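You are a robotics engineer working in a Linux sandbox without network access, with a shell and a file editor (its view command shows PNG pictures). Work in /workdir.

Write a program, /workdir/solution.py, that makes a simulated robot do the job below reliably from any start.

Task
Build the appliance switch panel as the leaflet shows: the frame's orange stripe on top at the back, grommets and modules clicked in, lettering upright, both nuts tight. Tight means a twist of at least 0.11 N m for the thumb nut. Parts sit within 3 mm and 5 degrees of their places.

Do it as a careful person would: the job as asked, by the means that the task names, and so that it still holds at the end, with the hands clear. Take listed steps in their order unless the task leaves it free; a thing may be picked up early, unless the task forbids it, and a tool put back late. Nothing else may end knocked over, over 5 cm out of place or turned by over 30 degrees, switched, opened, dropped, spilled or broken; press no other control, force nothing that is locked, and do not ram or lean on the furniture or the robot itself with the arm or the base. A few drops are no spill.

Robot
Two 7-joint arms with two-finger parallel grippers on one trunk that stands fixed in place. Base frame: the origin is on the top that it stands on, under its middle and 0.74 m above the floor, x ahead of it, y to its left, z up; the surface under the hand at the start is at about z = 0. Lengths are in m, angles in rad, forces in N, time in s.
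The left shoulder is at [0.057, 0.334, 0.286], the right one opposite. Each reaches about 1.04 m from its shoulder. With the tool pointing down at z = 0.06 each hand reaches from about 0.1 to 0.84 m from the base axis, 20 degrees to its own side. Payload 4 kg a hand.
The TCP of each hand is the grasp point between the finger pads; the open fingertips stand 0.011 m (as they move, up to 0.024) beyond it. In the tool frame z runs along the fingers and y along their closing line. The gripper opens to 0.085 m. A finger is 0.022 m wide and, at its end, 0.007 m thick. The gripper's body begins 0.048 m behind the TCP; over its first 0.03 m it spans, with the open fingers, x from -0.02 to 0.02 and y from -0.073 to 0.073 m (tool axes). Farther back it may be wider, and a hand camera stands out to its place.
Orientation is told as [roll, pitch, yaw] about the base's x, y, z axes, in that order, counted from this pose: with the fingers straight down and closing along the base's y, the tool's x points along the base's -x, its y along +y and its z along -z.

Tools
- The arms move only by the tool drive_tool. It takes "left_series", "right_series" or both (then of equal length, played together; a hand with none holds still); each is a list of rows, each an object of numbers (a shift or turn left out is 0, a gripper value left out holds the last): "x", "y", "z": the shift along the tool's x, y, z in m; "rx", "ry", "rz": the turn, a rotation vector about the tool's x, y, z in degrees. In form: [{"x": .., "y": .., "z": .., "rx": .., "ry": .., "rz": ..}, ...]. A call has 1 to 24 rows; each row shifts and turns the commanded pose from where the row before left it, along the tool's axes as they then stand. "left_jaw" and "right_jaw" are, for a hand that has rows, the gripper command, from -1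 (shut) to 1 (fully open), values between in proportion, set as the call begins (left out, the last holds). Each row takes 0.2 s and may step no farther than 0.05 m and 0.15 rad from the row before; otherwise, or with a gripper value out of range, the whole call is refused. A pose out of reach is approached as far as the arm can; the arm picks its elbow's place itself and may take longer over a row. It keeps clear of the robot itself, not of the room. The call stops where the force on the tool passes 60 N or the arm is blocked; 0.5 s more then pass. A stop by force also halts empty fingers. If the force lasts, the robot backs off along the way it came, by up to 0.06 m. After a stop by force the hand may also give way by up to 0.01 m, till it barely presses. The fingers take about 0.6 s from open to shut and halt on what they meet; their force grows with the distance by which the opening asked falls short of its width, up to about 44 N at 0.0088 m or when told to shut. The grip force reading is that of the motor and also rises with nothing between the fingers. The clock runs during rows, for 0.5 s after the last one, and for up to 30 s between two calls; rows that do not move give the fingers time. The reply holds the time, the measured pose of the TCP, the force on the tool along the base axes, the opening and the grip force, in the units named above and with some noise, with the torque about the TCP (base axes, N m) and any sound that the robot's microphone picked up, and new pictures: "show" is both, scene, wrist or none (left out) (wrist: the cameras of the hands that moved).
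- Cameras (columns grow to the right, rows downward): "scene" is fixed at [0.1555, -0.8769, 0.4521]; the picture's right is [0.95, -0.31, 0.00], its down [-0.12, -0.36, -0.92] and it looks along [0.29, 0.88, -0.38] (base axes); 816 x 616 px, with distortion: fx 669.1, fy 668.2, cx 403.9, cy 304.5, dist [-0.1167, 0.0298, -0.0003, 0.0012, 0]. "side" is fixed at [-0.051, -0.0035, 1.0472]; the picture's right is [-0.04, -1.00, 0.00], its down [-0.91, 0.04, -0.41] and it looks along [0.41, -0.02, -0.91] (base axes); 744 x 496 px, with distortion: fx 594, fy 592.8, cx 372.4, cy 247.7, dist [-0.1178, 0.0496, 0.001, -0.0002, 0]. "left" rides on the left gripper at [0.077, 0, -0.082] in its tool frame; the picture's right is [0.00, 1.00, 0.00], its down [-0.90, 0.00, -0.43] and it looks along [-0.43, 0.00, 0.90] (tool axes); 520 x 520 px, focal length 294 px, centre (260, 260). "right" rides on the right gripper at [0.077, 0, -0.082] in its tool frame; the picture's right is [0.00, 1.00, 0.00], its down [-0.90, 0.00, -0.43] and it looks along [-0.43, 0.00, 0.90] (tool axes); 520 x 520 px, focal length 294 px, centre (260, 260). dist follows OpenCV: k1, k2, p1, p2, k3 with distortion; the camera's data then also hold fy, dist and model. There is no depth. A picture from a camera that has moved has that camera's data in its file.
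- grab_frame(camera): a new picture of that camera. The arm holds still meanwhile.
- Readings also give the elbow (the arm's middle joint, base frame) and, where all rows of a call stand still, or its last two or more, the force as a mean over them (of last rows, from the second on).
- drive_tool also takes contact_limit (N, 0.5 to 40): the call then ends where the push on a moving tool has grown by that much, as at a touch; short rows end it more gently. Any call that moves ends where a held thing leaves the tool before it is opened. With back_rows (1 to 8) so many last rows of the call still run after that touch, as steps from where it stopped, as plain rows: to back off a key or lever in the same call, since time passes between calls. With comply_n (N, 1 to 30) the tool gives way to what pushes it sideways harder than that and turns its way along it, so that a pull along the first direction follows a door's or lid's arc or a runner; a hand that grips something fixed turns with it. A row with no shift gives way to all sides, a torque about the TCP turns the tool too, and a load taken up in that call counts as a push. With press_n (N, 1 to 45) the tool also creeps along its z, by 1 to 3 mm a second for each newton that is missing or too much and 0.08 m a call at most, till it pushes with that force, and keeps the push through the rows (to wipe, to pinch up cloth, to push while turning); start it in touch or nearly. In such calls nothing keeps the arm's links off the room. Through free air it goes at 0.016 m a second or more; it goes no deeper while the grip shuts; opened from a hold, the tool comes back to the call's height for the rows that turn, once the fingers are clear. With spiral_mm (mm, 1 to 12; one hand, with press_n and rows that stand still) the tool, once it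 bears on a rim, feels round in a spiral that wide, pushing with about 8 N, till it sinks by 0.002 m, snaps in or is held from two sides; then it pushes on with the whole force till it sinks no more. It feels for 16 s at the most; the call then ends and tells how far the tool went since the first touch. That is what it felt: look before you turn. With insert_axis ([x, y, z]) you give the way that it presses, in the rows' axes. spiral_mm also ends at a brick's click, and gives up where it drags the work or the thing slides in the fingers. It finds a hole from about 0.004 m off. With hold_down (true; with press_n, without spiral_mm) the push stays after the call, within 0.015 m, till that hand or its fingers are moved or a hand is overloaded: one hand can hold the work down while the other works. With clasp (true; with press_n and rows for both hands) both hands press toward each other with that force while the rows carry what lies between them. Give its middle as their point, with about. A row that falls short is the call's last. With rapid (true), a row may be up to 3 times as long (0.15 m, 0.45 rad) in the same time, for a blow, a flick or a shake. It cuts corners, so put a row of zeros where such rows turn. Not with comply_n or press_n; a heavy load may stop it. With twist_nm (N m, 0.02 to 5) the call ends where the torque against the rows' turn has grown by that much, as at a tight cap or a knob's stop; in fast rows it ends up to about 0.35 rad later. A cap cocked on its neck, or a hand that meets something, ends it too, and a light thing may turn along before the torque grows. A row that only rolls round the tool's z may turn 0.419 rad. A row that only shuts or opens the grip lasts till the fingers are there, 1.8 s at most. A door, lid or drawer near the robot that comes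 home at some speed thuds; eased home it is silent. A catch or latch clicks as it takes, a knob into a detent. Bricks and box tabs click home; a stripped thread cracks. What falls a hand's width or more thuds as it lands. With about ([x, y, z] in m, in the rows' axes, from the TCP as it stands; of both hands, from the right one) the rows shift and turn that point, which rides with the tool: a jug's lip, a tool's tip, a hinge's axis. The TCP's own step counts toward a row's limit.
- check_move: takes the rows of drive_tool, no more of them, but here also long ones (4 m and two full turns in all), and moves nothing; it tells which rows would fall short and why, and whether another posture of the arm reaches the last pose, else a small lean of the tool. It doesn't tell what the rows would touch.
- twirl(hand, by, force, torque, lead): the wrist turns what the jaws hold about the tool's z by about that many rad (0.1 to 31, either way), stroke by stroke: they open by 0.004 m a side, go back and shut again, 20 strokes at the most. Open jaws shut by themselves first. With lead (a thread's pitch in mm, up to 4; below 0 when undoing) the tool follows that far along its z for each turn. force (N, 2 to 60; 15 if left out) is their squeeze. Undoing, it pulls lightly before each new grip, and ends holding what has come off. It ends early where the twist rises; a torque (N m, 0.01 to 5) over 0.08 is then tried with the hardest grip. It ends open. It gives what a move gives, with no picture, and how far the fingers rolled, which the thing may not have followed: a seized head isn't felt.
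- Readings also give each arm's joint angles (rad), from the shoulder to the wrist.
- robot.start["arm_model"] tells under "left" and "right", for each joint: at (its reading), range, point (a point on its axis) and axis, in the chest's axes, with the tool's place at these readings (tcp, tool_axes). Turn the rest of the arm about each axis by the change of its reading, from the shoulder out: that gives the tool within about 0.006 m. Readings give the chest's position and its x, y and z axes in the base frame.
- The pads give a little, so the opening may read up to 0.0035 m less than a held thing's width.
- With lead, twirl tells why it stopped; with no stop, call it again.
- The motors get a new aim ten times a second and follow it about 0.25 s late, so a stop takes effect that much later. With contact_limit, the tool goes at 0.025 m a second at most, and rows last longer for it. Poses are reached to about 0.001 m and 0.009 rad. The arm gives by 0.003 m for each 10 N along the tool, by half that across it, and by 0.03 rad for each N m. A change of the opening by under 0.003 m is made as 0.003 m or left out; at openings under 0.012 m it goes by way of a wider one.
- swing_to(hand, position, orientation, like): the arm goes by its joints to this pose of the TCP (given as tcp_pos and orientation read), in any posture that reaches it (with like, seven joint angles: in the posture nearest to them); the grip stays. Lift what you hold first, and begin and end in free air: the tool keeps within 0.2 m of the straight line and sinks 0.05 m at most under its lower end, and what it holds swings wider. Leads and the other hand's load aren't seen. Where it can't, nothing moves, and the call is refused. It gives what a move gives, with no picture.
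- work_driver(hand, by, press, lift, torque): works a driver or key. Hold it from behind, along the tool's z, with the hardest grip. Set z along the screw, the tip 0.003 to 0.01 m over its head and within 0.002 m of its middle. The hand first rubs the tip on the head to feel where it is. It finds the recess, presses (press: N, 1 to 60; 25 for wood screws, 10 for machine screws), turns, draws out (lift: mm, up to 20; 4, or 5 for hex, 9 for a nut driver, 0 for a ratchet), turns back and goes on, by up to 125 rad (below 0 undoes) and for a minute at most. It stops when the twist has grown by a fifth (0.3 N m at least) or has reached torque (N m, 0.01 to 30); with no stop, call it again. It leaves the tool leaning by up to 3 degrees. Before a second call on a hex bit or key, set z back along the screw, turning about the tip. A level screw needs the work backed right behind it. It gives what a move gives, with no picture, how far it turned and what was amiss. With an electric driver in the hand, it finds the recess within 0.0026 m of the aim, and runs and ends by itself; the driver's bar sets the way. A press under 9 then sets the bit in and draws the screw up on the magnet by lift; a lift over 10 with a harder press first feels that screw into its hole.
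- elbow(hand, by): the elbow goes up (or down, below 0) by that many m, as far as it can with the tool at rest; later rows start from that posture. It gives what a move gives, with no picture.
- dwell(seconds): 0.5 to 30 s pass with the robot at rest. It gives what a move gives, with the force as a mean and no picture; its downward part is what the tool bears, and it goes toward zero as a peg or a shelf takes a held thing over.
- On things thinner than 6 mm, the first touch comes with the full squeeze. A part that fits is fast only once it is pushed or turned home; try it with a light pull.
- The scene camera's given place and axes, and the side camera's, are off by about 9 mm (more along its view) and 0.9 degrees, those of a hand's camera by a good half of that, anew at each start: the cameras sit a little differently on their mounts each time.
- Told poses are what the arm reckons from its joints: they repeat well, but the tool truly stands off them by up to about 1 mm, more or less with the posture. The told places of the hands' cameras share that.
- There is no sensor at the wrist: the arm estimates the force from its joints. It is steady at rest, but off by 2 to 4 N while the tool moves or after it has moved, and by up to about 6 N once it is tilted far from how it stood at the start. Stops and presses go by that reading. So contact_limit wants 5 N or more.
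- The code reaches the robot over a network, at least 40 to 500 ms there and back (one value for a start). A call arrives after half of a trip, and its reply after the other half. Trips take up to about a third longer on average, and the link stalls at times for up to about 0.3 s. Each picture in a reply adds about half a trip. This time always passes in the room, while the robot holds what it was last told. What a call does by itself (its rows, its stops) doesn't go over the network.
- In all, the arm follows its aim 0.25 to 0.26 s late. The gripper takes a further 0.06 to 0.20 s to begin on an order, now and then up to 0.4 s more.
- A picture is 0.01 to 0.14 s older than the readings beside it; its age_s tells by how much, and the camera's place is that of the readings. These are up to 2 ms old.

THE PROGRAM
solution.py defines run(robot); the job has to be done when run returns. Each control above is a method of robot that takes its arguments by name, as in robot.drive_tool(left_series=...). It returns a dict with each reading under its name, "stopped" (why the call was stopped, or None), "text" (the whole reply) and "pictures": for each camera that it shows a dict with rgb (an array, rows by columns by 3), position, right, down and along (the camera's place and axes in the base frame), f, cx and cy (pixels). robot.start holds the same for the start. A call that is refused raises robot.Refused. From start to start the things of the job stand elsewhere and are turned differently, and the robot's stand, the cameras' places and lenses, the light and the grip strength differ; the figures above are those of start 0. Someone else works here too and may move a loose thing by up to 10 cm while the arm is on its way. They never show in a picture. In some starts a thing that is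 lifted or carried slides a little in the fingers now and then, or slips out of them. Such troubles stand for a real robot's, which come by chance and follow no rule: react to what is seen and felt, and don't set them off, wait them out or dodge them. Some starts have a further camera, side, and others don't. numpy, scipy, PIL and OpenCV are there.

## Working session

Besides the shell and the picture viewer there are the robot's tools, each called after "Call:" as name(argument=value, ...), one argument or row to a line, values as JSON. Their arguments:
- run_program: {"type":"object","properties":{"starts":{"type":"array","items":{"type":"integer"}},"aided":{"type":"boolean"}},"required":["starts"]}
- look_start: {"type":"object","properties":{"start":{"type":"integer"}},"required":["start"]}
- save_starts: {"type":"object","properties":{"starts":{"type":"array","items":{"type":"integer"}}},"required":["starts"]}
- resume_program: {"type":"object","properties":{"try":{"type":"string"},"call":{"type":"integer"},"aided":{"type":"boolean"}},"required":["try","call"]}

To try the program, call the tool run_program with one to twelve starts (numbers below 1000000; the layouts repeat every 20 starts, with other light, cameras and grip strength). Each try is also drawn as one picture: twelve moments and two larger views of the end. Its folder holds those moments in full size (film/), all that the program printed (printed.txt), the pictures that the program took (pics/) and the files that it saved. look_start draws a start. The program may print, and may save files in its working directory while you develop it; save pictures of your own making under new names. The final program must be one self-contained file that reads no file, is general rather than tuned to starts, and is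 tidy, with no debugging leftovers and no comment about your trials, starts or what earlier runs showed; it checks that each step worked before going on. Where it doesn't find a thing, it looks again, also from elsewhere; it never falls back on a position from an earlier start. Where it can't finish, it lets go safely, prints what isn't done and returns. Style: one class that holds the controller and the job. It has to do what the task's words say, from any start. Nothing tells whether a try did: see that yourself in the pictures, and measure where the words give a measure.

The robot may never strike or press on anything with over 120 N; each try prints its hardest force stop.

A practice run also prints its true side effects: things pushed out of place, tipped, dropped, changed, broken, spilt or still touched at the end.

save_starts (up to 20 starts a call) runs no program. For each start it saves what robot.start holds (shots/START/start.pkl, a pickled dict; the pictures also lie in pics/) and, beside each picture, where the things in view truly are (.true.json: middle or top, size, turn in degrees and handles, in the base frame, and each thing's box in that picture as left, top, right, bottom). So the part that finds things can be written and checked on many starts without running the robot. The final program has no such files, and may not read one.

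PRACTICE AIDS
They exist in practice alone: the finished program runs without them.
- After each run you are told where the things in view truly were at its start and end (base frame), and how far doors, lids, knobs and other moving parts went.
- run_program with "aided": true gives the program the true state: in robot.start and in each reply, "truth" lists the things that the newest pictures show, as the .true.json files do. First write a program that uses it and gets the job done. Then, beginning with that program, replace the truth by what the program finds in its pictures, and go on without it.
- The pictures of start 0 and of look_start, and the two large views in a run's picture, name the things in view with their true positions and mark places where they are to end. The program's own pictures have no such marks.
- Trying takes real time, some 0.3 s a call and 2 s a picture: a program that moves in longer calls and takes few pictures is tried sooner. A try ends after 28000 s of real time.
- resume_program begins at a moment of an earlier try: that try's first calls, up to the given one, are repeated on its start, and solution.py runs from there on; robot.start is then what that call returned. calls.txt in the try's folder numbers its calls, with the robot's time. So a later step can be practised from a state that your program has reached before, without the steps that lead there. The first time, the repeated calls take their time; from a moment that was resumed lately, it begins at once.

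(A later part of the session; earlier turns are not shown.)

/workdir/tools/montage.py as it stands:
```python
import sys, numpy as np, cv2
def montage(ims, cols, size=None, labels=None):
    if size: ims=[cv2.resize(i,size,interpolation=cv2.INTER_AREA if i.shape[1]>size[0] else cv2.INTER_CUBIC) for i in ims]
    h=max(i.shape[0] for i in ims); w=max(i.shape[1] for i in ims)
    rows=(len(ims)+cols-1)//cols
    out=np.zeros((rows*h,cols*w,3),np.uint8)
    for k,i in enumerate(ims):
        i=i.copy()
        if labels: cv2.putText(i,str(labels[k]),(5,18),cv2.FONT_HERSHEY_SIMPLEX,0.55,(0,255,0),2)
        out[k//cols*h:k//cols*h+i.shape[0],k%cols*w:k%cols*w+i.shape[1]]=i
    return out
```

```bash
cd /workdir; cat src/3_detect.py
```

```text
# How each paint looks beside the bench: lightness and its spread, warmth, greenness,
# and the spread along and across its hue.
LOOKS = {
    BENCH: (-0.15, 0.28, 0.0, 0.0, 0.035, 0.014),
    WHITE: (0.0, 0.38, -0.135, -0.027, 0.04, 0.016),
    CAVITY: (-0.5, 0.4, -0.15, -0.027, 0.05, 0.018),
    BLUE: (-0.5, 0.35, -0.95, -0.1, 0.26, 0.05),
    YELLOW: (-0.3, 0.3, 1.2, 0.48, 0.3, 0.05),
    GREEN: (-0.6, 0.35, -0.38, 0.45, 0.16, 0.06),
    BLACK: (-1.15, 0.26, -0.25, -0.04, 0.07, 0.025),
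    RED: (-0.65, 0.35, 0.72, -0.39, 0.22, 0.06),
    BROWN: (-0.68, 0.34, 0.28, -0.05, 0.08, 0.028),
    BRASS: (-0.25, 0.35, 0.65, 0.16, 0.17, 0.04),
    SLATE: (-0.55, 0.32, -0.24, -0.04, 0.05, 0.018),
    ORANGE: (-0.22, 0.28, 1.05, 0.08, 0.22, 0.06),
    BOARD: (0.15, 0.25, 0.09, 0.012, 0.035, 0.014),
    STEEL: (0.1, 0.4, -0.19, -0.036, 0.05, 0.018),
    HOLE: (-0.8, 0.25, 0.0, 0.0, 0.12, 0.025),
}

# The ways in which a thing can lie, as its direction that then points down.
FLAT, OVERTURNED = (0, 0, -1), (0, 0, 1)
RESTS = {
    'grommet': [FLAT, OVERTURNED, (1, 0, 0)],
    'nut': [FLAT, OVERTURNED, (1, 0, 0)],
    'carrier': [FLAT, (1, 0, 0), (0, 1, 0)],
    'module': [FLAT, (1, 0, -0.075), (0, 1, -0.135), OVERTURNED],
    'rocker': [FLAT, (1, 0, -0.075), (-1, 0, -0.075), (0, 1, -0.135), (0, -1, -0.135), (0, 0.13, 1)],
}
SLANTS = [(1, 0, -1), (0, 1, -1), (1, 0, 1), (0, 1, 1), (1, 1, 0)]
# The height and the half sizes of the rectangles by which the large things are found.
OUTLINES = {'box': [(BOARD_TOP, 100, 95), (RIM_TOP, 69, 69)], 'frame': [(8, 69, 69)], 'cover': [(11, 73, 73)]}
KEY_PAINT = {'frame': SLATE, 'cover': BRASS, 'yellow rocker': YELLOW, 'green rocker': GREEN, 'blue rocker': BLUE,
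             'black rocker': BLACK, 'fuse module': WHITE, 'brown carrier': BROWN, 'red carrier': RED,
             'grommet': BLACK, 'nut': BRASS}
ROCKERS = ['blue rocker', 'yellow rocker', 'green rocker', 'black rocker']
CARRIERS = ['brown carrier', 'red carrier']
ROUND, HANDED = ('grommet', 'nut'), ROCKERS + ['frame']
# A round outline is easily seen where there is none, so it has to fit better than others.
ROUND_MERIT = 0.68
LYING = np.diag([0.01, 0.01, 0.2, 5, 5, 0.2])
LOOSE = np.diag([0.1, 0.1, 0.1, 6, 6, 6])
ASKEW = np.diag([0.25, 0.25, 0.25, 6, 6, 6])


def family(kind):
    return kind.split()[-1]


def spins(kind):
    """The turns in which a part may be fitted."""
    return [np.eye(4)] + [HALF_TURN] * (kind not in HANDED)


def resting_level(kind):
    return BATTEN_TOP if kind in OUTLINES else 0


def core_of(kind, where):
    """The room that the inner part of a thing takes."""
    model = SHAPES[kind]
    return boxes(where, model.middle[:, None] + (model.span - model.middle[:, None]) * 0.6)


def tumbled(kind, where, vector):
    """A thing's pose after a turn about its middle."""
    middle = pose(SHAPES[kind].middle)
    return where @ middle @ pose(axes=turn(vector)) @ inverse(middle)


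def twin(kind, where):
    """The pose that is easily taken for this one: end for end if the thing is round, else turned round."""
    return tumbled(kind, where, np.pi * (X if kind in ROUND else Z))


def facing_leaflet(where):
    """Of the two poses in which the box looks alike, the one with its back away from the robot."""
    return where if where[0, 1] > 0 else where @ HALF_TURN


def tints(rgb):
    """Lightness, warmth and greenness of each pixel, on a logarithmic scale."""
    red, green, blue = np.moveaxis(np.log(cv2.GaussianBlur(rgb, (0, 0), 0.7) + 12), 2, 0)
    light = (red + green + blue) / 3
    return np.stack([light, red - blue + 0.1 * light, green - (red + blue) / 2], 2)


def likeness(view, paint):
    """How much each pixel looks like a paint, from 0 to 1."""
    if paint not in view.likeness:
        light, light_spread, warmth, green, along, across = LOOKS[paint]
        hue = unit(np.array([warmth, green] if np.hypot(warmth, green) > 0.3 else [1, 0.17]))
        scale = np.array([[1 / light_spread, 0, 0], [0, *hue / along], [0, -hue[1] / across, hue[0] / across]])
        shift = -scale @ (view.bench + (light, warmth, green))
        distance = np.square(cv2.transform(view.tints, np.c_[scale, shift])).sum(2)
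        view.likeness[paint] = 1 / (1 + (distance / 9) ** 3)
    return view.likeness[paint]


def evidence(view, paint):
    """What each pixel says for a thing of this paint being there rather than none."""
    return (likeness(view, paint) - 0.4 - 0.3 * likeness(view, BENCH)) * ~view.hidden


def laid(model, down, angle, at):
    """The pose of a model that lies with one direction down and its middle over a point."""
    down = unit(np.array(down, float))
    axes = turn(angle * Z) @ turn(np.pi * X if down[2] > 0.999 else swing(down, -Z))
    middle = axes @ model.middle
    return pose(at - middle * (1, 1, 0) - Z * (model.corners @ axes[2]).min(), axes)


def patch(view, point, radius, cells):
    """A square grid of pixels round a point, no finer than the picture, and its step."""
    centre, depth = project(view, point)
    half = radius * view.focal / depth * 1.15
    step = max(2 * half / cells, 1)
    line = np.arange(-np.ceil(half / step), np.ceil(half / step) + 1) * step
    return np.stack(np.meshgrid(line, line), 2) + np.rint(centre), step


def seeds(view, kind, height, taken):
    """Points of a level where the picture has about a thing's worth of its paint, the likeliest first."""
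    model = SHAPES[kind]
    level = height + model.middle[2]
    size = model.radius * view.focal / (view.camera[2, 3] - level)
    shrink = max(size / 6, 1)
    paint = cv2.resize(likeness(view, KEY_PAINT[kind]) * ~(view.hidden | taken), None, fx=1 / shrink, fy=1 / shrink,
                       interpolation=cv2.INTER_AREA)
    near, wide = (cv2.GaussianBlur(paint, (0, 0), size / shrink * share, borderType=cv2.BORDER_CONSTANT)
                  for share in (0.4, 1.2))
    peak = near - wide
    v, u = np.nonzero((peak == cv2.dilate(peak, np.ones((9, 9), np.uint8))) & (peak > 0.07))
    order = np.argsort(-peak[v, u])
    return ground(view, (np.c_[u, v][order] + 0.5) * shrink - 0.5, level) * (1, 1, 0) + height * Z


def guesses(view, kind, at, rests):
    """The poses near a point in which a thing's paints and edges cover the picture best."""
    model = SHAPES[kind]
    middle = at + model.middle[2] * Z
    pixels, step = patch(view, middle, model.radius, 34)
    slack = int(len(pixels) * 0.4)
    line = np.arange(-(len(pixels) // 2) - slack, len(pixels) // 2 + slack + 1) * step
    centre = pixels[len(pixels) // 2, len(pixels) // 2]
    window = np.stack(np.meshgrid(line, line), 2) + centre
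    paints = np.unique(model.paints)
    maps = [pick_from(cv2.blur(evidence(view, paint), (int(step),) * 2), window) for paint in paints]
    colours = pick_from(cv2.blur(view.tints, (int(step),) * 2), window)
    seen = ~pick_from(view.hidden, window, True)
    for axis in (0, 1):
        contrast = np.linalg.norm(np.gradient(colours, axis=axis), axis=2)
        maps.append(np.float32(np.minimum(contrast / 0.08, 1) - 0.45) * seen * 2.5)
    maps = np.stack(maps, 2)
    found = []
    for down in rests:
        plain = down in (FLAT, OVERTURNED) and kind not in HANDED
        angles = [0] if plain and kind in ROUND else np.arange(0, 180 if plain else 360, 12)
        tried = []
        for angle in np.radians(angles):
            where = laid(model, down, angle, at)
            face = render(view, model, where, pixels.reshape(-1, 2))[1].reshape(pixels.shape[:2])
            facet = np.where(face < 0, -1, model.facets[face])
            masks = [(model.paints[face] == paint) & (face >= 0) for paint in paints]
            masks += [(np.gradient(facet, axis=axis) != 0) / 2 for axis in (0, 1)]
            worth = cv2.matchTemplate(maps, np.float32(np.stack(masks, 2)), cv2.TM_CCORR)
            _, best, _, corner = cv2.minMaxLoc(worth)
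            shift = np.diff(ground(view, centre + np.outer([0, step], np.subtract(corner, slack)), middle[2]), axis=0)
            tried.append((best, pose(shift[0]) @ where))
        found += [guess for k, guess in enumerate(tried)
                  if guess[0] >= max(tried[k - 1][0], tried[(k + 1) % len(tried)][0])]
    found.sort(key=lambda guess: -guess[0])
    return [where for worth, where in found[:8] if worth > max(0.5 * found[0][0], 0)]


def outline_guesses(view, kind, at, spread):
    """The poses near a point in which the rectangles of a large thing lie best on the picture's edges."""
    cell = 2.5
    line = np.arange(-spread - 110, spread + 110, cell)
    grid = np.stack(np.meshgrid(line, line, 0), 3)[:, :, 0]
    image = view.tints @ np.float32([1, 1, 0])
    image[view.hidden] = np.nan
    best, where = -1, None
    for angle in np.radians(np.arange(0, 180 if kind == 'box' else 90, 2)):
        level, worth = pose(at, turn(angle * Z)), 0
        for height, *half in OUTLINES[kind]:
            pixels = np.float32(project(view, moved(lifted(level, height), grid))[0])
            top = cv2.remap(image, pixels, None, cv2.INTER_LINEAR, borderValue=np.nan)
            for axis, (offset, length) in zip((1, 0), (half, half[::-1])):
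                step = np.nan_to_num(np.abs(np.gradient(top, axis=axis))).clip(0, 0.1)
                side = cv2.blur(step, (2, int(2 * length / cell))[::1 if axis else -1])
                worth = worth + sum(np.roll(side, sign * round(offset / cell), axis) for sign in (-1, 1))
        worth[np.abs(grid).max(2) > spread] = 0
        if worth.max() > best:
            best, where = worth.max(), level @ pose(grid.reshape(-1, 3)[worth.argmax()])
    return [where @ pose(axes=turn(k * QUARTER * Z)) for k in range(4 if kind == 'frame' else 2)]


def slanted_guesses(views, kind, spot):
    """The poses near a spot, at any slant, in which a plate covers its paints best in several views at once."""
    model, line = SHAPES[kind], np.linspace(-80, 80, 17)
    points = np.stack(np.meshgrid(line, line, model.span[2, 1] - 3), 3).reshape(-1, 3)
    face = cast(model, 1e4 * Z, points - 1e4 * Z)[1]
    masks = {paint: (model.paints[face] == paint) & (face >= 0) for paint in np.unique(model.paints)}
    weights = np.transpose([mask / mask.sum() - 0.5 * ~mask / (~mask).sum() for mask in masks.values()])
    maps = [np.dstack([cv2.blur((likeness(view, paint) - 0.4) * ~view.hidden, (9, 9)) for paint in masks])
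            for view in views]
    chance, spread = np.random.default_rng(0), np.array([0.35, 0.35, 1.5, 50, 50, 20])
    best = np.tile([0, 0, 0, *spot[:2], 50], (40, 1))
    for share in 0.85 ** np.arange(24):
        tried = np.vstack([best, np.repeat(best, 25, 0) + chance.normal(size=(25 * len(best), 6)) * spread * share])
        axes = (Rotation.from_rotvec(tried[:, :3] * (1, 1, 0)) * Rotation.from_rotvec(tried[:, :3] * Z)).as_matrix()
        places = points @ axes.transpose(0, 2, 1) + tried[:, None, 3:]
        worth = sum(np.tensordot(pick_from(shown, project(view, places)[0]), weights)
                    for view, shown in zip(views, maps))
        best = tried[np.argsort(-worth)[:len(best)]]
    return [pose(best[0, 3:], axes[worth.argmax()] @ turn(k * QUARTER * Z)) for k in range(4)]


def appraise(view, kind, where):
    """How well a thing in a pose explains a view."""
    model = SHAPES[kind]
    middle = moved(where, model.middle)
    grid, step = patch(view, middle, model.radius * 1.2, 80)
    pixels = grid.reshape(-1, 2)
    depths, face = render(view, model, where, pixels)
    depth = project(view, middle)[1]
    points = view.camera[:3, 3] + rays_through(view, pixels) * np.where(face < 0, depth, depths)[:, None]
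    seen = ~out_of_sight(view, points, pixels)
    inside = (face >= 0) & seen
    match, leak = np.zeros(len(face)), np.zeros(len(face))
    for paint in np.unique(model.paints[face[inside]]):
        like = pick_from(likeness(view, paint), pixels)
        match[model.paints[face] == paint] = like[model.paints[face] == paint]
        leak = np.maximum(leak, like)
    silhouette = np.uint8(face >= 0).reshape(grid.shape[:2])
    near, far = (cv2.dilate(silhouette, np.ones((size, size), np.uint8)).ravel() > 0 for size in (3, 9))
    border = far & ~near & seen
    bench = pick_from(likeness(view, BENCH), pixels)
    worth = (match - 0.4 - 0.3 * bench)[inside].sum() * (step * depth / view.focal / model.radius) ** 2
    head = inside & (model.owner[face] >= 2 if family(kind) in ('rocker', 'module') else model.paints[face] != WHITE)
    found = Record(kind=kind, where=where, middle=middle, depth=depth, head=pixels[head], worth=worth,
                   shown=inside.sum() / max((face >= 0).sum(), 1), match=match[inside].sum() / max(inside.sum(), 1),
                   leak=(leak * (1 - bench))[border].sum() / max(border.sum(), 1),
                   edges=edge_support(view, model, where))
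    # Only the modules are about as likely to lie as to stand.
    unusual = (1 - where[2, 2]) * (0.06 if kind in ROUND else 0.03 if kind in CARRIERS or where[2, 2] < -0.5 else 0)
    found.score = found.edges + 0.15 * worth - unusual
    found.merit = found.edges - 0.5 * found.leak + 0.5 * min(found.match - 0.65, 0)
    circular = kind in ROUND and abs(where[2, 2]) > 0.5
    found.sound = found.match > 0.35 and found.merit > (ROUND_MERIT if circular else 0.48)
    return found


def refit(view, kind, where):
    """A thing fitted to the edges near a pose, and appraised."""
    if kind in OUTLINES:
        freedom, reaches = LYING + np.diag([0, 0, 0, 0, 0, 6]) if kind == 'box' else LOOSE, (4, 3, 2, 1.5, 1, 1)
    else:
        size = view.focal / project(view, where[:3, 3])[1]
        freedom, reaches = LYING, (np.clip(2.5 * size, 2.5, 6), 2, 1.5, 1)
    return appraise(view, kind, align([view], SHAPES[kind], where, freedom, reaches))


def candidates(view, kind, at, spread=45):
    """A thing's likely poses over a point, fitted and appraised."""
    if kind in OUTLINES:
        return [refit(view, kind, where) for where in outline_guesses(view, kind, at, spread)]
    return [refit(view, kind, where) for where in guesses(view, kind, at, RESTS[family(kind)])]


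def best_of(findings):
    return max(findings, key=lambda found: found.score, default=None)


def dark_headed(view, where):
    """Whether a module's head is darker than its body on the side that faces the camera, however they shine."""
    eye = unit(moved(inverse(where), view.camera[:3, 3]) - 20 * Z)
    axis = np.abs(eye[:2]).argmax()
    points = np.zeros((2, 5, 3))
    points[..., 1 - axis] = np.linspace(-7, 7, 5)
    points[..., axis] = np.sign(eye[axis]) * (11.3, 17.5)[axis]
    points[..., 2] = [[31], [11]]
    pixels = project(view, moved(where, points))[0]
    head, body = pick_from(view.tints[..., 0], pixels)
    return abs(eye[axis]) > 0.35 and not pick_from(view.hidden, pixels, True).any() and np.median(body - head) > 0.25


def shading_lead(view, kind, where):
    """How much better a pose than its twin explains the light and shade on a thing of one colour."""
    model = SHAPES[kind]
    grid, step = patch(view, moved(where, model.middle), model.radius, 80)
    pixels = grid.reshape(-1, 2)
    faces = [render(view, model, one, pixels)[1].reshape(grid.shape[:2]) for one in (where, twin(kind, where))]
    inside = (np.min(faces, 0) >= 0) & ~pick_from(view.hidden, grid, True)
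    inside = cv2.erode(np.uint8(inside), np.ones((5, 5), np.uint8)) > 0
    if inside.sum() < 100:
        return 0
    light, errors = pick_from(view.tints[..., 0], grid[inside]), []
    for face in faces:
        looks = cv2.GaussianBlur(np.float32(np.dstack([model.normals[face], model.paints[face]])), (0, 0), 0.9 / step)
        terms = np.c_[looks[inside], grid[inside], np.ones(len(light))]
        errors.append(np.std(light - terms @ np.linalg.lstsq(terms, light, rcond=1e-8)[0]) + 1e-3)
    return np.log(errors[1] / errors[0])


def look_alikes(kind):
    """The kinds that differ from a kind by little more than their colour, itself among them."""
    return next((kinds for kinds in (ROCKERS + ['fuse module'], CARRIERS) if kind in kinds), [kind])
```

```bash
cd /workdir; cat src/6_look.py; cat tools/debug.py tools/drops.py tools/dropsum.py
```

```text
    # ------------------------------------------------------------ looking

    def photo(self, hand):
        """A view from a hand's camera, with the hand at rest."""
        self.play(hand, [STILL], show='wrist')
        picture = self.reading['pictures'][hand]
        axes = self.told_camera(picture)[:3, :3] @ self.told_mount[hand][:3, :3].T
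        return self.develop(hand, picture['rgb'], picture['f'], pose(self.tool(hand)[:3, 3], axes), self.gap(hand))

    def develop(self, hand, rgb, focal, tool, gap):
        """Makes a view of a picture: what the fingers hide in it, and its colours beside the bench's."""
        view = Record(hand=hand, rgb=np.float32(rgb), focal=focal, centre=(np.array(rgb.shape[1::-1]) - 1) / 2,
                      tool=tool, camera=tool @ self.mount[hand], likeness={}, blockers=np.zeros((0, 5, 3)))
        view.hidden = footprint(view, hand_boxes(tool, gap)[:7], 3 if hand in self.panel else 25)
        view.tints = tints(view.rgb)
        pixels, depth = project(view, BENCH_GRID[60:156:2, 45:255:2].reshape(-1, 3))
        covered = view.hidden | footprint(view, np.vstack([self.obstacles(), self.load(tool)]), 4)
        sample = pick_from(view.tints, pixels[(depth > 1) & ~pick_from(covered, pixels, True)])
        if len(sample) > 150:
            self.bench_tint[hand] = np.median(sample, 0)
        view.bench = self.bench_tint.setdefault(hand, np.median(view.tints, (0, 1)))
        return view

    def viewpoint(self, hand, target, distance, heading, lean):
        """The hand's pose that puts a point in the part of the picture that is clear of the fingers."""
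        axes = hand_axes(heading, lean)
        return pose(target - axes @ moved(self.mount[hand], distance * unit(np.array([0, -0.2, 1]))), axes)

    def look(self, hand, target, distance, headings, leans=(-0.23, -0.5, 0.1, -0.8)):
        """A view of a point from the best of some headings and leans, or None where none can be reached."""
        room, here = np.vstack([self.obstacles(), self.wall]), self.tool(hand)
        choices = []
        for rank, lean in enumerate(leans):
            for heading in headings:
                where = self.viewpoint(hand, target, distance, heading, lean)
                choices.append((self.strain(hand, where) + 1.5 * rank + 0.2 * apart(here, where)[1], where))
        choices.sort(key=lambda choice: choice[0])
        fitting = [where for cost, where in choices if cost < 40 and self.has_room(hand, where)
                   and min(clearance(hand_boxes(where, WIDEST), room), lowest(hand_boxes(where, WIDEST))) > 20]
        for where in fitting[:3]:
            if self.travel(hand, where, WIDEST):
                return self.photo(hand)
        return None

    def find_box(self):
        """Finds the box from high above, and gives its pose with y toward the leaflet."""
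        for hand, x, y in (('right', 340, 0), ('right', 300, -150), ('left', 300, 150), ('right', 450, -100)):
            target = np.array([x, y, 0.0])
            view = self.look(hand, target, 440, (QUARTER, -QUARTER, np.pi))
            best = view and max(candidates(view, 'box', target, spread=220), key=lambda found: found.edges)
            if best and best.edges > 0.55 and best.match > 0.5 and best.shown > 0.7:
                return facing_leaflet(levelled(best.where))
        raise RuntimeError('the box was not found')

    def look_round(self, hand, target, nearer=0):
        """Views of a point from all round, from other sides than the last time."""
        outward, side = bearing(target - self.arms[hand].shoulder), self.arms[hand].side
        views, shift = [], next(self.shifts[hand])
        for offset, lean, distance in ROUND_TOUR:
            headings = outward - side * offset + shift + np.array([0, 0.4, -0.4])
            views.append(self.look(hand, target, distance - nearer, headings, (lean, lean / 2, -0.23)))
        return [view for view in views if view]

    def calibrate(self, hand, panel):
        """Views the box from all round, and fits its pose together with the seat of the hand's camera."""
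        views = self.look_round(hand, panel[:3, 3] + 25 * Z)
        if not self.fit_mount(hand, views, panel):
            return []
        return [self.develop(hand, view.rgb, view.focal, view.tool, WIDEST) for view in views]

    def fit_mount(self, hand, views, panel):
        """Fits the box's pose and the camera's seat to some views, and tells whether they agree with each other."""
        model = SHAPES['box']
        if len(views) < 3:
            return False
        found = [[box for height in (-8, 0, 8) for box in candidates(view, 'box', panel[:3, 3] + height * Z, spread=35)]
                 for view in views]

        def best_along(axis):
            return [max(some, key=lambda box: box.edges * (abs(box.where[:3, 0] @ axis) > 0.95)) for some in found]

        best = max(map(best_along, panel[:3, :2].T), key=lambda some: sum(box.edges for box in some))
        panel = facing_leaflet(levelled(max(best, key=lambda box: box.edges).where))
        sightings = [(view, project(view, moved(facing_leaflet(box.where), model.corners))[0])
                     for view, box in zip(views, best)
                     if box.edges > 0.5 and abs(box.where[:3, 0] @ panel[:3, 0]) > 0.95]
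        if len(sightings) < 3:
            return False
        scales = np.array([[0.002, 0.002, 0.05, 10, 10, 0.4], [0.015, 0.015, 0.015, 6, 6, 8]])

        def misfit(twists):
            corners = moved(nudged(panel, twists[:6] * scales[0]), model.corners)
            errors = [twists]
            for view, pixels in sightings:
                view.camera = view.tool @ self.mount[hand] @ nudged(np.eye(4), twists[6:] * scales[1])
                errors.append((project(view, corners)[0] - pixels).ravel() / 8)
            return np.concatenate(errors)

        twists = least_squares(misfit, np.zeros(12)).x
        misfit(twists)
        views = [view for view, _ in sightings]
        panel = align(views, model, nudged(panel, twists[:6] * scales[0]), np.diag(scales[0]),
                      (3, 2, 1.5, 1, 1), np.diag(scales[1]))
        if np.median([edge_support(view, model, panel) for view in views]) < 0.55:
            return False
        self.panel[hand], self.mount[hand] = panel, inverse(views[0].tool) @ views[0].camera
        return True


def run(robot):
    import time, pickle, traceback, zlib
    import sys; OUT = sys.stdout; sys.stdout = open('dbg.txt', 'w', buffering=1)
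    np.set_printoptions(precision=1, suppress=True, linewidth=200)
    RES = globals().get('RESUME')
    if RES:
        def off(l): return abs(l['t'] - robot.start['time']) + np.linalg.norm(l['tool'][:3, 3] - 1000 * np.array(robot.start[l['hand'] + '_tcp_pos']))
        D = min((pickle.load(open('/workdir/runs/%s/log.pkl' % r, 'rb')) for r in RES), key=lambda D: min(map(off, D['log']))); l = min(D['log'], key=off); s = l['state']; print('resumed', l['tag'], l['t'], off(l))
        b = PanelBuilder(Record(start=D['start'])); b.robot = robot; b.reading = robot.start; b.mount = D['mount']; b.panel = D['panel']; b.free = D['free']
        b.parts = [Record(**{'perched': False, **p}) for p in s['parts']]; b.fitted = [Record(**p) for p in s['fitted']]; b.held = s['held'] and Record(**{'perched': False, **s['held']}); b.fixtures = s['fixtures']
        for k, v in s.get('more', {}).items(): setattr(b, k, v)
        if b.lost: b.lost = Record(**b.lost)
        if 'more' not in s: b.parked = {HANDS[l['hand'] == 'left']}
        b.survey = lambda: None; START = D['start']
    else: b = PanelBuilder(robot); START = dict(robot.start)
    LOG = []; t0 = time.time(); c0 = time.process_time(); tag = ['']
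    def P(*a): print('%4.0f' % b.reading['time'], *a)
    def wrap(name, after=None, before=None):
        f = getattr(b, name)
        def g(*a, **k):
            old = tag[0]; tag[0] = name
            pre = before(*a, **k) if before else None
            try: r = f(*a, **k)
            finally: tag[0] = old
            if after: after(r, pre, *a, **k)
            return r
        setattr(b, name, g)
    def snap(): return dict(parts=[dict(vars(p)) for p in b.parts], fitted=[dict(vars(p)) for p in b.fitted], held=b.held and dict(vars(b.held)), fixtures=b.fixtures, more=dict(parked=set(b.parked), rests=list(b.rests), bench_tint=dict(b.bench_tint), lost=b.lost and dict(vars(b.lost)), wall=b.wall, leaflet=b.leaflet))
    ph = b.photo
    def photo(hand):
        v = ph(hand)
        LOG.append(dict(tag=tag[0], hand=hand, png=cv2.imencode('.png', np.uint8(v.rgb))[1], focal=v.focal, tool=v.tool, gap=b.gap(hand), t=b.reading['time'], truth=b.reading.get('truth'), state=snap()))
        return v
    b.photo = photo
    def dlt(A, B):
        d = inverse(A) @ B
        return '%s %s' % (d[:3, 3], np.degrees(turn_vector(d[:3, :3])))
    def desc(p): return '%s@%s^%.1f' % (p.kind, p.where[:2, 3].round().astype(int), p.where[2, 2])
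    wrap('survey', lambda r, pre: P('SURVEY', len(LOG), 'pics, panel', b.panel['left'][:3, 3], b.panel['right'][:3, 3], 'missing', {k: b.missing(k) for k in KEY_PAINT if b.missing(k)}, 'real %.0f' % (time.time() - t0)))
    wrap('choose', lambda r, pre, kind, at: P('PLAN', kind, r and '%s %s %s cost %.1f lean %.0f' % (desc(r.part), r.hand, {'fit': 'direct', 'stand': 'STAGE', 'free': 'FREE'}[r.aim], r.cost, np.degrees(np.arccos(min(-r.tool[2, 2], 1))))))
    wrap('pick', lambda r, pre, plan, at: P('  picked gap %.1f' % b.gap(plan.hand), r, 'moved %.1f' % apart(pre, plan.part.where)[0], '#%d' % (len(LOG) - 1)), lambda plan, at: plan.part.where)
    wrap('inspect', lambda v, pre: P('  inhand', dlt(inverse(pre), inverse(b.held.grip)), 'e%.2f' % edge_support(v, SHAPES[b.held.kind], v.tool @ inverse(b.held.grip)), '#%d' % (len(LOG) - 1)), lambda: b.held.grip)
    wrap('seat_in', lambda r, pre, view, kind, at: P('  seat', dlt(b.panel[view.hand] @ pose(at), r)))
    wrap('lower', lambda r, pre, hand, goal, entry: P('  lower rise %.1f' % r, (b.tool(hand) - goal)[:2, 3], b.heard, str(b.reading['stopped'])[:30]))
    wrap('press', lambda r, pre, hand, goal, force, **o: P('  press', o, 'rise %.1f' % r, (b.tool(hand) - goal)[:2, 3], b.heard, str(b.reading['stopped'])[:60]))
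    def seen(kind, seat):
        l = LOG[-1]; v = b.unblocked(b.develop(l['hand'], cv2.imdecode(l['png'], 1), l['focal'], l['tool'], l['gap']), kind, seat)
        w = align([v], SHAPES[kind], seat, np.diag([0.02, 0.02, 0.02, 1, 1, 2]), (5, 3, 2, 1.5, 1, 1)); return dlt(seat, w) + ' e%.2f' % edge_support(v, SHAPES[kind], w)
    wrap('seen_in_seat', lambda r, pre, hand, kind, seat: P('  SEATED' if r else '  NOT SEATED', seen(kind, seat), '#%d' % (len(LOG) - 1)))
    wrap('push_home', lambda r, pre, *a: P('  pushed home', b.heard))
    wrap('set_down', lambda r, pre: P('  set down', [desc(p) for p in b.parts[-1:]]))
    wrap('cross', lambda r, pre, hand, goal, gap=None: r or P('  no route', hand, goal[:3, 3], goal[:3, 2], np.array(b.reading[hand + '_joint angles'])))
    wrap('swing', lambda r, pre, hand, goal: np.abs(b.stance(hand).angles - goal.angles).max() > 0.25 and P('  swing off', hand, pre, goal.angles, b.stance(hand).angles), lambda hand, goal: b.stance(hand).angles)
    wrap('let_go', lambda r, pre: P('  let go'))
    wrap('recover', lambda r, pre, kind, spot: P('  recovered', kind, spot, b.missing(kind), [desc(p) + ' z%.0f' % p.where[2, 3] for p in b.parts if p.kind == kind]))
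    wrap('hunt', lambda r, pre, kind, spot: P('  hunt', kind, spot, r, '#%d-%d' % (pre, len(LOG) - 1)), lambda *a: len(LOG))
    wrap('look')
    tw = robot.twirl
    def twirl(**k):
        r = tw(**k); print('     twirl', r['fingers rolled'], r['strokes'], r['stopped'], 'z %.1f' % (1000 * r[k['hand'] + '_tcp_pos'][2]), r.get('heard')); return r
    robot.twirl = twirl
    CALLS = []
    def logged(name):
        f = getattr(robot, name)
        def g(**k):
            r = f(**k); CALLS.append((name, tag[0], k, {a: v for a, v in r.items() if a not in ('pictures', 'text') or (a == 'text' and name == 'check_move')})); return r
        setattr(robot, name, g)
    for name in ('drive_tool', 'check_move', 'swing_to', 'elbow', 'twirl'): logged(name)
    cm = robot.check_move
    def chk(**k):
        r = cm(**k)
        if 'fall short' in r['text']: P('  check', tag[0], r['text'][:150])
        return r
    robot.check_move = chk
    nt = b.note
    def note(reply):
        s = nt(reply)
        if s and tag[0] not in ('lower', 'set_down') and 'twist' not in s: P('  stop in', tag[0], s[:110])
        if reply.get('heard') and tag[0] not in ('lower', 'press'): P('  heard in', tag[0], reply['heard'])
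        return s
    b.note = note
    try: globals().get('EXPERIMENT', lambda b, P: b.build())(b, P)
    except Exception: traceback.print_exc(file=__import__('sys').stdout)
    finally:
        P('END fitted', len(b.fitted), 'pics', len(LOG), 'real %.0f cpu %.0f' % (time.time() - t0, time.process_time() - c0))
        sys.stdout = OUT; print('fitted', len(b.fitted))
        pickle.dump(dict(log=LOG, calls=CALLS, start=START, mount=b.mount, panel=b.panel, free=b.free, state=snap()), open('log.pkl', 'wb'))

def EXPERIMENT(b, P):
    rng = np.random.default_rng(int(1e4 * abs(b.reading['left_tcp_pos'][0]) + b.robot.start['pictures']['left']['rgb'].sum() % 1000))
    CH = globals().get('CHANCE') or {'grommet': 0.6, 'frame': 0.8, 'rocker': 0.25, 'module': 0.25, 'carrier': 0.4, 'cover': 0.8, 'nut': 0.6}
    mode = [None]; ta, pl = b.take_aim, b.play
    def drop(hand, rows, how):
        part = b.held; b.held = None; mode[0] = None
        pl(hand, rows, part.width + 8)
        P('DROP', how, part.kind, 'at', moved(inverse(b.panel[hand]), b.tool(hand)[:3, 3]).round())
        b.lose(part, b.tool(hand)); raise Setback('dropped')
    def take_aim(kind, at):
        if mode[0] == 'panel':
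            part = b.held; hand = part.hand
            waiting = b.approach(hand, kind, at, part.grip)[2]
            off = rng.normal(0, 30 if kind not in OUTLINES else 20, 3) * (1, 1, 0) * (rng.random() > 0.25) + Z * rng.uniform(0, 15)
            if b.travel(hand, pose(off) @ waiting): drop(hand, [STILL] * 3, 'panel')
        return ta(kind, at)
    def play(hand, rows, gap=None, **o):
        if mode[0] == 'route' and b.held and b.held.hand == hand and not o and gap is None and len(rows) > 5 and b.tool(hand)[2, 3] < 90:
            k = rng.integers(1, len(rows) - 1); pl(hand, rows[:k]); drop(hand, rows[k:k + 2], 'route')
        return pl(hand, rows, gap, **o)
    b.take_aim, b.play = take_aim, play
    b.survey()
    for kind, at in STEPS[len(b.fitted):]:
        mode[0] = rng.choice(['panel', 'route'], p=[0.35, 0.65]) if rng.random() < CH[family(kind)] else None
        try: b.step(kind, at)
        except RuntimeError as e:
            P('FAIL', e)
            if kind in ('frame', 'fuse module', 'cover'): break
            if b.held: b.set_gap(b.held.hand, 60); b.held = None
            for q in b.parts:
                if q.kind == kind and q.perched: b.forget(q)
            b.lost = None; b.fitted.append(Record(kind=kind, where=pose((0, 0, -300)))); b.back_off()
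    b.withdraw()
import sys,glob,re
for d in sorted(glob.glob('/workdir/runs/%s_*'%sys.argv[1])):
    L=open(d+'/dbg.txt').read().split('\n'); print('==',d.split('/')[-1],L[-2][:60])
    cur=None
    def flush(t,res):
        global cur
        if cur: print('  %5s %-45s dt %4d hunts %s retries %d %s'%(cur['t'],cur['what'],t-cur['t'],''.join(cur['h']),cur['n'],res)); cur=None
    t=0
    for l in L:
        m=re.match(r'\s*(\d+) ',l)
        if m: t=int(m.group(1))
        if ' DROP ' in l or 'slipped' in l:
            if cur: cur['what']+='+slip'
            else: cur=dict(t=t,what=re.sub(r'\s+',' ',l[5:].replace('DROP ',''))[:44] if 'DROP' in l else 'SLIP '+l[24:40],h=[],n=-1)
        if cur:
            if ' hunt ' in l: cur['h'].append('T' if 'True' in l else 'f')
            if 'Trying' in l: cur['n']+=1
            if 'FAIL' in l: flush(t,l[5:70])
            elif 'snap' in l or '  SEATED' in l: flush(t,'ok')
        elif 'FAIL' in l or 'Error' in l: print('   ',l[:100])
    flush(t,'?')
```

```bash
cd /workdir; awk '$1>=480 && $1<=760' runs/029_start118/dbg.txt | cut -c1-190 | head -90
```

```text
 480 PLAN grommet grommet@[329  65]^1.0 right direct cost 31.7 lean 6
 492 PLAN grommet grommet@[330  65]^1.0 right direct cost 29.3 lean 5
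 509   stop in pick stopped in row 2 (right hand): the force on the tool changed by as much as was asked; the commanded pose now l
 510 PLAN grommet grommet@[329  65]^1.0 right direct cost 29.3 lean 5
 522 PLAN grommet grommet@[328  64]^-1.0 right FREE cost 37.4 lean 0
 545   stop in pick stopped in row 1 (right hand): the force on the tool changed by as much as was asked; the commanded pose now l
 605   hunt grommet [329.3  65.    0. ] True #42-46
 605   recovered grommet [329.3  65.    0. ] 0 ['grommet@[173 -92]^1.0 z0', 'grommet@[330  64]^-1.0 z36']
 605 PLAN grommet grommet@[330  64]^-1.0 right FREE cost 39.5 lean 20
 644   stop in pick stopped in row 1 (right hand): the held thing left the tool; the commanded pose is now the measured one
 645   stop in  stopped in row 2 (right hand): the force on the tool passed its limit at 67 N (the readings are from after the
 647   stop in cross stopped in row 4 (right hand): the force on the tool passed its limit at 75 N (the readings are from after the
 647   no route right [  86.3 -699.   220. ] [ 0.  0. -1.] [ 1.2  0.7  0.1  1.9  0.4  0.5 -1.5]
 649   stop in cross stopped in row 4 (right hand): the force on the tool passed its limit at 71 N (the readings are from after the
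 649   no route right [ -93.8 -666.4  220. ] [ 0.  0. -1.] [ 1.1  0.7  0.   1.8  0.3  0.6 -1.4]
 651   stop in cross stopped in row 3 (right hand): the force on the tool passed its limit at 63 N (the readings are from after the
 651   no route right [-212.7 -579.9  220. ] [ 0.  0. -1.] [ 1.1  0.7 -0.   1.8  0.3  0.6 -1.3]
 651   no route left [366.5  89.  234.8] [-0.2 -0.1 -1. ] [-1.2  0.2  0.4  1.9 -0.1  1.  -1.3]
 653   stop in cross stopped in row 3 (right hand): the force on the tool passed its limit at 75 N (the readings are from after the
 653   no route right [  86.3 -699.   220. ] [ 0.  0. -1.] [ 1.   0.7 -0.1  1.8  0.2  0.6 -1.2]
 655   stop in cross stopped in row 3 (right hand): the force on the tool passed its limit at 79 N (the readings are from after the
 655   no route right [ -93.8 -666.4  220. ] [ 0.  0. -1.] [ 0.9  0.7 -0.1  1.7  0.2  0.7 -1.2]
 657   stop in cross stopped in row 4 (right hand): the force on the tool passed its limit at 76 N (the readings are from after the
 657   no route right [-212.7 -579.9  220. ] [ 0.  0. -1.] [ 0.9  0.7 -0.1  1.7  0.1  0.7 -1.1]
 657   no route left [354.2 104.8 234.8] [-0.2 -0.2 -1. ] [-1.2  0.2  0.4  1.9 -0.1  1.  -1.3]
 659   stop in cross stopped in row 3 (right hand): the force on the tool passed its limit at 81 N (the readings are from after the
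 659   no route right [  86.3 -699.   220. ] [ 0.  0. -1.] [ 0.8  0.7 -0.2  1.7  0.1  0.7 -1.1]
 661   stop in cross stopped in row 4 (right hand): the force on the tool passed its limit at 69 N (the readings are from after the
 661   no route right [ -93.8 -666.4  220. ] [ 0.  0. -1.] [ 0.8  0.7 -0.2  1.7  0.1  0.8 -1.1]
 663   stop in cross stopped in row 5 (right hand): the arm was blocked (hand on something outside); the commanded pose is now the 
 663   no route right [-212.7 -579.9  220. ] [ 0.  0. -1.] [ 0.8  0.8 -0.2  1.6  0.   0.8 -1. ]
 663   no route left [336.7 114.7 234.8] [-0.1 -0.2 -1. ] [-1.2  0.2  0.4  1.9 -0.1  1.  -1.3]
 666   stop in cross stopped in row 4 (right hand): the force on the tool passed its limit at 74 N (the readings are from after the
 666   no route right [  86.3 -699.   220. ] [ 0.  0. -1.] [ 0.8  0.8 -0.2  1.6 -0.   0.9 -1. ]
 668   stop in cross stopped in row 4 (right hand): the force on the tool passed its limit at 74 N (the readings are from after the
 668   no route right [ -93.8 -666.4  220. ] [ 0.  0. -1.] [ 0.7  0.8 -0.2  1.6 -0.   0.9 -1. ]
 670   stop in cross stopped in row 5 (right hand): the arm was blocked (hand on something outside); the commanded pose is now the 
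 670   no route right [-212.7 -579.9  220. ] [ 0.  0. -1.] [ 0.7  0.8 -0.2  1.5 -0.1  1.  -0.9]
 670   no route left [320.2  59.6 175.8] [ 0.   0.2 -1. ] [-1.2  0.2  0.4  1.9 -0.1  1.  -1.3]
 672   stop in cross stopped in row 4 (right hand): the force on the tool passed its limit at 71 N (the readings are from after the
 672   no route right [  86.3 -699.   220. ] [ 0.  0. -1.] [ 0.7  0.8 -0.2  1.5 -0.1  1.  -0.9]
 674   stop in cross stopped in row 4 (right hand): the force on the tool passed its limit at 71 N (the readings are from after the
 674   no route right [ -93.8 -666.4  220. ] [ 0.  0. -1.] [ 0.7  0.9 -0.2  1.5 -0.1  1.  -0.9]
 677   stop in cross stopped in row 5 (right hand): the force on the tool passed its limit at 69 N (the readings are from after the
 677   no route right [-212.7 -579.9  220. ] [ 0.  0. -1.] [ 0.7  0.9 -0.2  1.4 -0.1  1.1 -0.9]
 677   no route left [322.9  59.8 175.8] [-0.1  0.2 -1. ] [-1.2  0.2  0.4  1.9 -0.1  1.  -1.3]
 679   stop in cross stopped in row 4 (right hand): the force on the tool passed its limit at 70 N (the readings are from after the
 679   no route right [  86.3 -699.   220. ] [ 0.  0. -1.] [ 0.7  0.9 -0.2  1.4 -0.2  1.1 -0.9]
 681   stop in cross stopped in row 4 (right hand): the force on the tool passed its limit at 69 N (the readings are from after the
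 681   no route right [ -93.8 -666.4  220. ] [ 0.  0. -1.] [ 0.7  0.9 -0.2  1.4 -0.2  1.1 -0.9]
 684   stop in cross stopped in row 5 (right hand): the force on the tool passed its limit at 67 N (the readings are from after the
 684   no route right [-212.7 -579.9  220. ] [ 0.  0. -1.] [ 0.6  0.9 -0.2  1.3 -0.2  1.2 -0.9]
 684   no route left [325.4  61.  175.8] [-0.2  0.2 -1. ] [-1.2  0.2  0.4  1.9 -0.1  1.  -1.3]
 686   stop in cross stopped in row 4 (right hand): the force on the tool passed its limit at 71 N (the readings are from after the
 686   no route right [  86.3 -699.   220. ] [ 0.  0. -1.] [ 0.6  0.9 -0.2  1.3 -0.2  1.2 -0.9]
 688   stop in cross stopped in row 4 (right hand): the force on the tool passed its limit at 70 N (the readings are from after the
 688   no route right [ -93.8 -666.4  220. ] [ 0.  0. -1.] [ 0.6  1.  -0.2  1.3 -0.2  1.3 -0.9]
 690   stop in cross stopped in row 5 (right hand): the force on the tool passed its limit at 68 N (the readings are from after the
 690   no route right [-212.7 -579.9  220. ] [ 0.  0. -1.] [ 0.6  1.  -0.2  1.3 -0.3  1.3 -1. ]
 707   stop in cross stopped in row 4 (right hand): the force on the tool passed its limit at 70 N (the readings are from after the
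 707   no route right [  86.3 -699.   220. ] [ 0.  0. -1.] [ 0.6  1.  -0.2  1.3 -0.3  1.3 -0.9]
 709   stop in cross stopped in row 4 (right hand): the force on the tool passed its limit at 70 N (the readings are from after the
 709   no route right [ -93.8 -666.4  220. ] [ 0.  0. -1.] [ 0.6  1.  -0.2  1.3 -0.3  1.3 -0.9]
 711   stop in cross stopped in row 5 (right hand): the force on the tool passed its limit at 73 N (the readings are from after the
 711   no route right [-212.7 -579.9  220. ] [ 0.  0. -1.] [ 0.5  1.  -0.2  1.3 -0.4  1.3 -0.9]
 711   no route left [292.1  53.7 144.6] [ 0.  0. -1.] [ 1.6  0.4  0.3  2.3  0.8  0.6 -2.2]
 713   stop in cross stopped in row 4 (right hand): the force on the tool passed its limit at 81 N (the readings are from after the
 713   no route right [  86.3 -699.   220. ] [ 0.  0. -1.] [ 0.5  1.  -0.2  1.4 -0.4  1.2 -0.9]
 736   hunt grommet [321.2  66.5   0. ] True #48-50
 736   recovered grommet [321.2  66.5   0. ] 0 ['grommet@[173 -92]^1.0 z0', 'grommet@[356  53]^1.0 z20']
 736 PLAN grommet grommet@[356  53]^1.0 left STAGE cost 12.5 lean 4
```

```bash
cd /workdir; cat tools/dev.py; sed -n 1,70p runs/029_start131/dbg.txt | cut -c1-150
```

```text
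import sys,pickle,json,time,glob,os; sys.path.insert(0,'/workdir/tools')
import numpy as np, cv2
from montage import montage
np.set_printoptions(precision=2,suppress=True,linewidth=170)
src=''.join(open(f).read() for f in sorted(glob.glob('/workdir/src/[0-9]*.py')))
open('/tmp/sol_dev.py','w').write(src); sys.path.insert(0,'/tmp')
from sol_dev import *
def over(view,items,size=240,pad=8,box=None,hidden=None):
    uv=[visible_edges(view,SHAPES[k] if isinstance(k,str) else k,T).pixels for k,T in items]
    uv=np.vstack(uv) if uv else np.zeros((0,2))
    if box is None:
        if not len(uv): box=(260,260,520)
        else: c=(uv.max(0)+uv.min(0))/2; box=(c[0],c[1],np.ptp(uv,axis=0).max()+2*pad)
    k=size/box[2]; A=np.array([[-k,0,size/2+k*box[0]],[0,-k,size/2+k*box[1]]])
    im=cv2.warpAffine(np.clip(view.rgb[...,::-1],0,255).astype('u1'),A,(size,size),flags=cv2.INTER_CUBIC)
    im=(255*(im/255.)**0.8).astype('u1')
    for q in uv@A[:,:2].T+A[:,2]: cv2.circle(im,tuple(int(round(a*8)) for a in q),6,(255,0,255),-1,cv2.LINE_AA,3)
    return im
def save(ims,cols,labels=None,name='a',size=None): cv2.imwrite(f'/workdir/view/{name}.png',montage(ims,cols,size,labels))
def rawview(p):
    A=Rotation.from_matrix(np.stack([p['right'],p['down'],p['along']],1)).as_matrix()
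    v=Record(rgb=p['rgb'].astype('f4'),camera=pose(np.array(p['position'])*1000,A),focal=p['f'],centre=np.array([259.5,259.5]),likeness={})
    v.hidden=np.zeros((520,520),bool); v.hidden[305:,:160]=1; v.hidden[305:,360:]=1; v.hidden[470:]=1
    v.tints=tints(v.rgb); uv=np.stack(np.meshgrid(np.arange(0,520.,4),np.arange(0,520.,4)),-1); P=ground(v,uv,0)
    m=(P[...,0]>100)&(P[...,0]<580)&(abs(P[...,1])<550)&~v.hidden[::4,::4]; v.bench=np.median(v.tints[::4,::4][m],0)
    return v
def truthpose(t):
    n=t['name'];k=[k for k in SHAPES if all(w in n for w in k.split())][0]
    if 'rocker' in n: k=' '.join(n.split()[:2])
    if 'carrier' in n: k=n.split()[0]+' carrier'
    c=np.array(t['centre'])*1000;y=np.radians(t['yaw'])
    R=turn(Z*y) if t['tilt']<45 else turn(Z*(y+np.pi))@turn(Y*np.radians(t['tilt']))
    return k,pose(c-R@SHAPES[k].middle,R)
def show(c): return '%s %s yaw %.0f up %.2f shown %.2f match %.2f leak %.2f worth %.2f edges %.2f'%(c.kind,np.round(c.where[:3,3]),np.degrees(bearing(c.where[:3,0] if abs(c.where[2,2])>.7 else c.where[:3,2])),c.where[2,2],c.shown,c.match,c.leak,c.worth,c.edges)
COLS=np.array([(120,140,160),(255,255,255),(128,128,0),(255,0,0),(0,230,230),(0,160,0),(40,40,40),(0,0,255),(30,60,120),(0,140,200),(150,80,150),(0,100,255),(255,0,255),(255,200,170),(90,90,90)],'u1')
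def classes(v,paints=(BENCH,WHITE,BLUE,YELLOW,GREEN,BLACK,RED,BROWN,BRASS,SLATE,ORANGE,BOARD)):
    L=np.stack([likeness(v,p) for p in paints],2); im=COLS[np.array(paints)[L.argmax(2)]].copy(); im[L.max(2)<0.5]=(0,255,128); im[v.hidden]//=3
    return im[::-1,::-1].copy()
def load(run):
    D=pickle.load(open(f'/workdir/runs/{run}/log.pkl','rb')); b=PanelBuilder(Record(start=D['start'])); b.mount=D['mount']; b.panel=D['panel']; b.free=D['free']
    return b,D
def dview(b,l): return b.develop(l['hand'],l['rgb'],l['focal'],l['tool'],l['gap'])
def drawboxes(im,v,B,col=(0,255,0)):
    for bx in B:
        P,d=project(v,box_corners(bx))
        for i in range(8):
            for k in (1,2,4):
                if not i&k and d[i]>1 and d[i|k]>1: cv2.line(im,tuple(int(a) for a in P[i]),tuple(int(a) for a in P[i|k]),col,1)
    return im
def bgr(v): return np.ascontiguousarray(v.rgb[...,::-1].astype('u1'))
def state(b,l):
    s=l['state']; b.parts=[Record(**{'perched':False,**p}) for p in s['parts']]; b.fitted=[Record(**p) for p in s['fitted']]; b.held=s['held'] and Record(**s['held']); b.fixtures=s['fixtures']; m=s.get('more',{}); b.parked=m.get('parked',set()); b.rests=m.get('rests',[])
    if 'wall' in m: b.wall,b.leaflet=m['wall'],m['leaflet']
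    else: b.wall=boxes(b.panel['left'],WALL); b.leaflet=s['fixtures'][-1:]; b.fixtures=s['fixtures'][1:-1]
    return b.develop(l['hand'],cv2.imdecode(l['png'],1),l['focal'],l['tool'],l['gap'])
 127 SURVEY 12 pics, panel [313.9 110.4   0.8] [314.6 110.5  -0.4] missing {} real 512
 127 PLAN grommet grommet@[451  90]^1.0 left direct cost 0.5 lean 0
 148   picked gap 26.0 fit moved 1.3 #12
 150 DROP route grommet at [ 17. 125.  93.]
Trying again, since dropped.
 183   hunt grommet [439.1  93.7   0. ] True #13-17
 183   recovered grommet [439.1  93.7   0. ] 0 ['grommet@[178 -21]^1.0 z-0', 'grommet@[440  53]^1.0 z0']
 183 PLAN grommet grommet@[440  53]^1.0 right direct cost 0.7 lean 12
 224   picked gap 26.0 fit moved 0.6 #18
 234   inhand [-0.1  0.4  0.1] [ 0.1  0.4 -0. ] e0.42 #19
 234   seat [-0.  -0.3  0.1] [0. 0. 0.]
 244   lower rise 3.5 [-0.6 -0. ]  stopped in row 1 (right hand):
 247   press {} rise 0.9 [-0.9 -0. ]  None
 249   press {} rise 0.2 [-0.4  0.5]  None
 257   press {} rise -4.9 [ 0.1 -0.2]  None
 258   pushed home 
Trying again, since the grommet does not sit as it should.
 315   hunt grommet [314.4 136.5   0. ] True #20-24
 315   recovered grommet [314.4 136.5   0. ] 0 ['grommet@[178 -21]^1.0 z-0', 'grommet@[312 135]^1.0 z16']
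 315 PLAN grommet grommet@[312 135]^1.0 left direct cost 3.0 lean 9
 367   picked gap 26.0 fit moved 0.8 #25
 370   inhand [-1.4  0.1  0.2] [0.  0.3 0. ] e0.44 #26
 370   seat [-0.   0.3  0. ] [ 0.  -0.  -0.1]
 381   lower rise 0.9 [ 0.3 -0.1]  None
 383   press {} rise -0.1 [ 0.5 -0.9]  None
 385   press {} rise -0.4 [ 0.4 -0.9]  None
 392   stop in push_home stopped in row 1 (left hand): the force on the tool changed by as much as was asked; the commanded pose now li
 394   press {} rise 3.4 [ 1.8 -0.8]  None
 395   pushed home 
Trying again, since the grommet does not sit as it should.
 425   hunt grommet [314.1 136.4   0. ] True #27-31
 425   recovered grommet [314.1 136.4   0. ] 0 ['grommet@[178 -21]^1.0 z-0', 'grommet@[313 136]^1.0 z17']
 425 PLAN grommet grommet@[313 136]^1.0 left direct cost 2.8 lean 8
 449   picked gap 26.0 fit moved 0.3 #32
 451   inhand [-0.9  0.3  0.2] [ 0.2  0.2 -0. ] e0.51 #33
 451   seat [-0.1  0.5 -0. ] [ 0.  -0.  -0.1]
 462   lower rise 2.5 [ 0.4 -0.4]  stopped in row 1 (left hand): 
 464   press {} rise 0.3 [ 1.  -0.2]  None
 466   press {} rise 0.1 [ 0.9 -0.1]  None
 474   press {} rise 1.4 [-0.6 -1.1]  None
 475   pushed home 
Trying again, since the grommet does not sit as it should.
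 505   hunt grommet [314.2 136.5   0. ] True #34-38
 505   recovered grommet [314.2 136.5   0. ] 0 ['grommet@[178 -21]^1.0 z-0', 'grommet@[315 136]^-1.0 z35']
 505 PLAN grommet grommet@[315 136]^-1.0 left FREE cost 38.3 lean 0
 544   picked gap 25.7 free moved 0.4 #39
 554   let go
 559   recovered grommet [465. 125.   0.] 0 ['grommet@[178 -21]^1.0 z-0', 'grommet@[465 124]^-1.0 z18']
 559 PLAN grommet grommet@[178 -21]^1.0 left direct cost 0.7 lean 0
 574   picked gap 25.7 fit moved 2.0 #41
 579   inhand [-0.2 -0.1  0.3] [ 0.   0.5 -0. ] e0.74 #42
 579   seat [ 0.3  0.2 -0. ] [-0. -0. -0.]
 590   lower rise 0.7 [0.1 1. ]  stopped in row 1 (left hand): 
 592   press {} rise -0.5 [-0.1  0.9] snap None
 597 PLAN grommet grommet@[465 124]^-1.0 left STAGE cost 27.1 lean 40
 628   picked gap 25.7 stand moved 0.6 #43
 641   inhand [-0.8 -0.1  0.1] [ 0.   0.3 -0. ] e0.42 #44
 652   set down ['grommet@[288 449]^0.0']
 652 PLAN grommet grommet@[288 449]^0.0 right STAGE cost 10.9 lean 57
 687   picked gap 25.7 stand moved 3.7 #45
 689   stop in cross stopped in row 5 (right hand): the held thing left the tool; the commanded pose is now the measured one
Trying again, since the grommet slipped out of the fingers.
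 715   recovered grommet [317.  399.1   0. ] 0 ['grommet@[287 448]^1.0 z0']
 715 PLAN grommet grommet@[287 448]^1.0 left direct cost 2.6 lean 0
 730   picked gap 24.8 fit moved 1.5 #47
 741 DROP panel grommet at [ 27.  -1. 136.]
Trying again, since dropped.
 764   hunt grommet [313.6  83.7   0. ] True #48-52
 764   recovered grommet [313.6  83.7   0. ] 0 ['grommet@[365 124]^-1.0 z38']
 764 PLAN grommet grommet@[365 124]^-1.0 left FREE cost 36.7 lean 0
```

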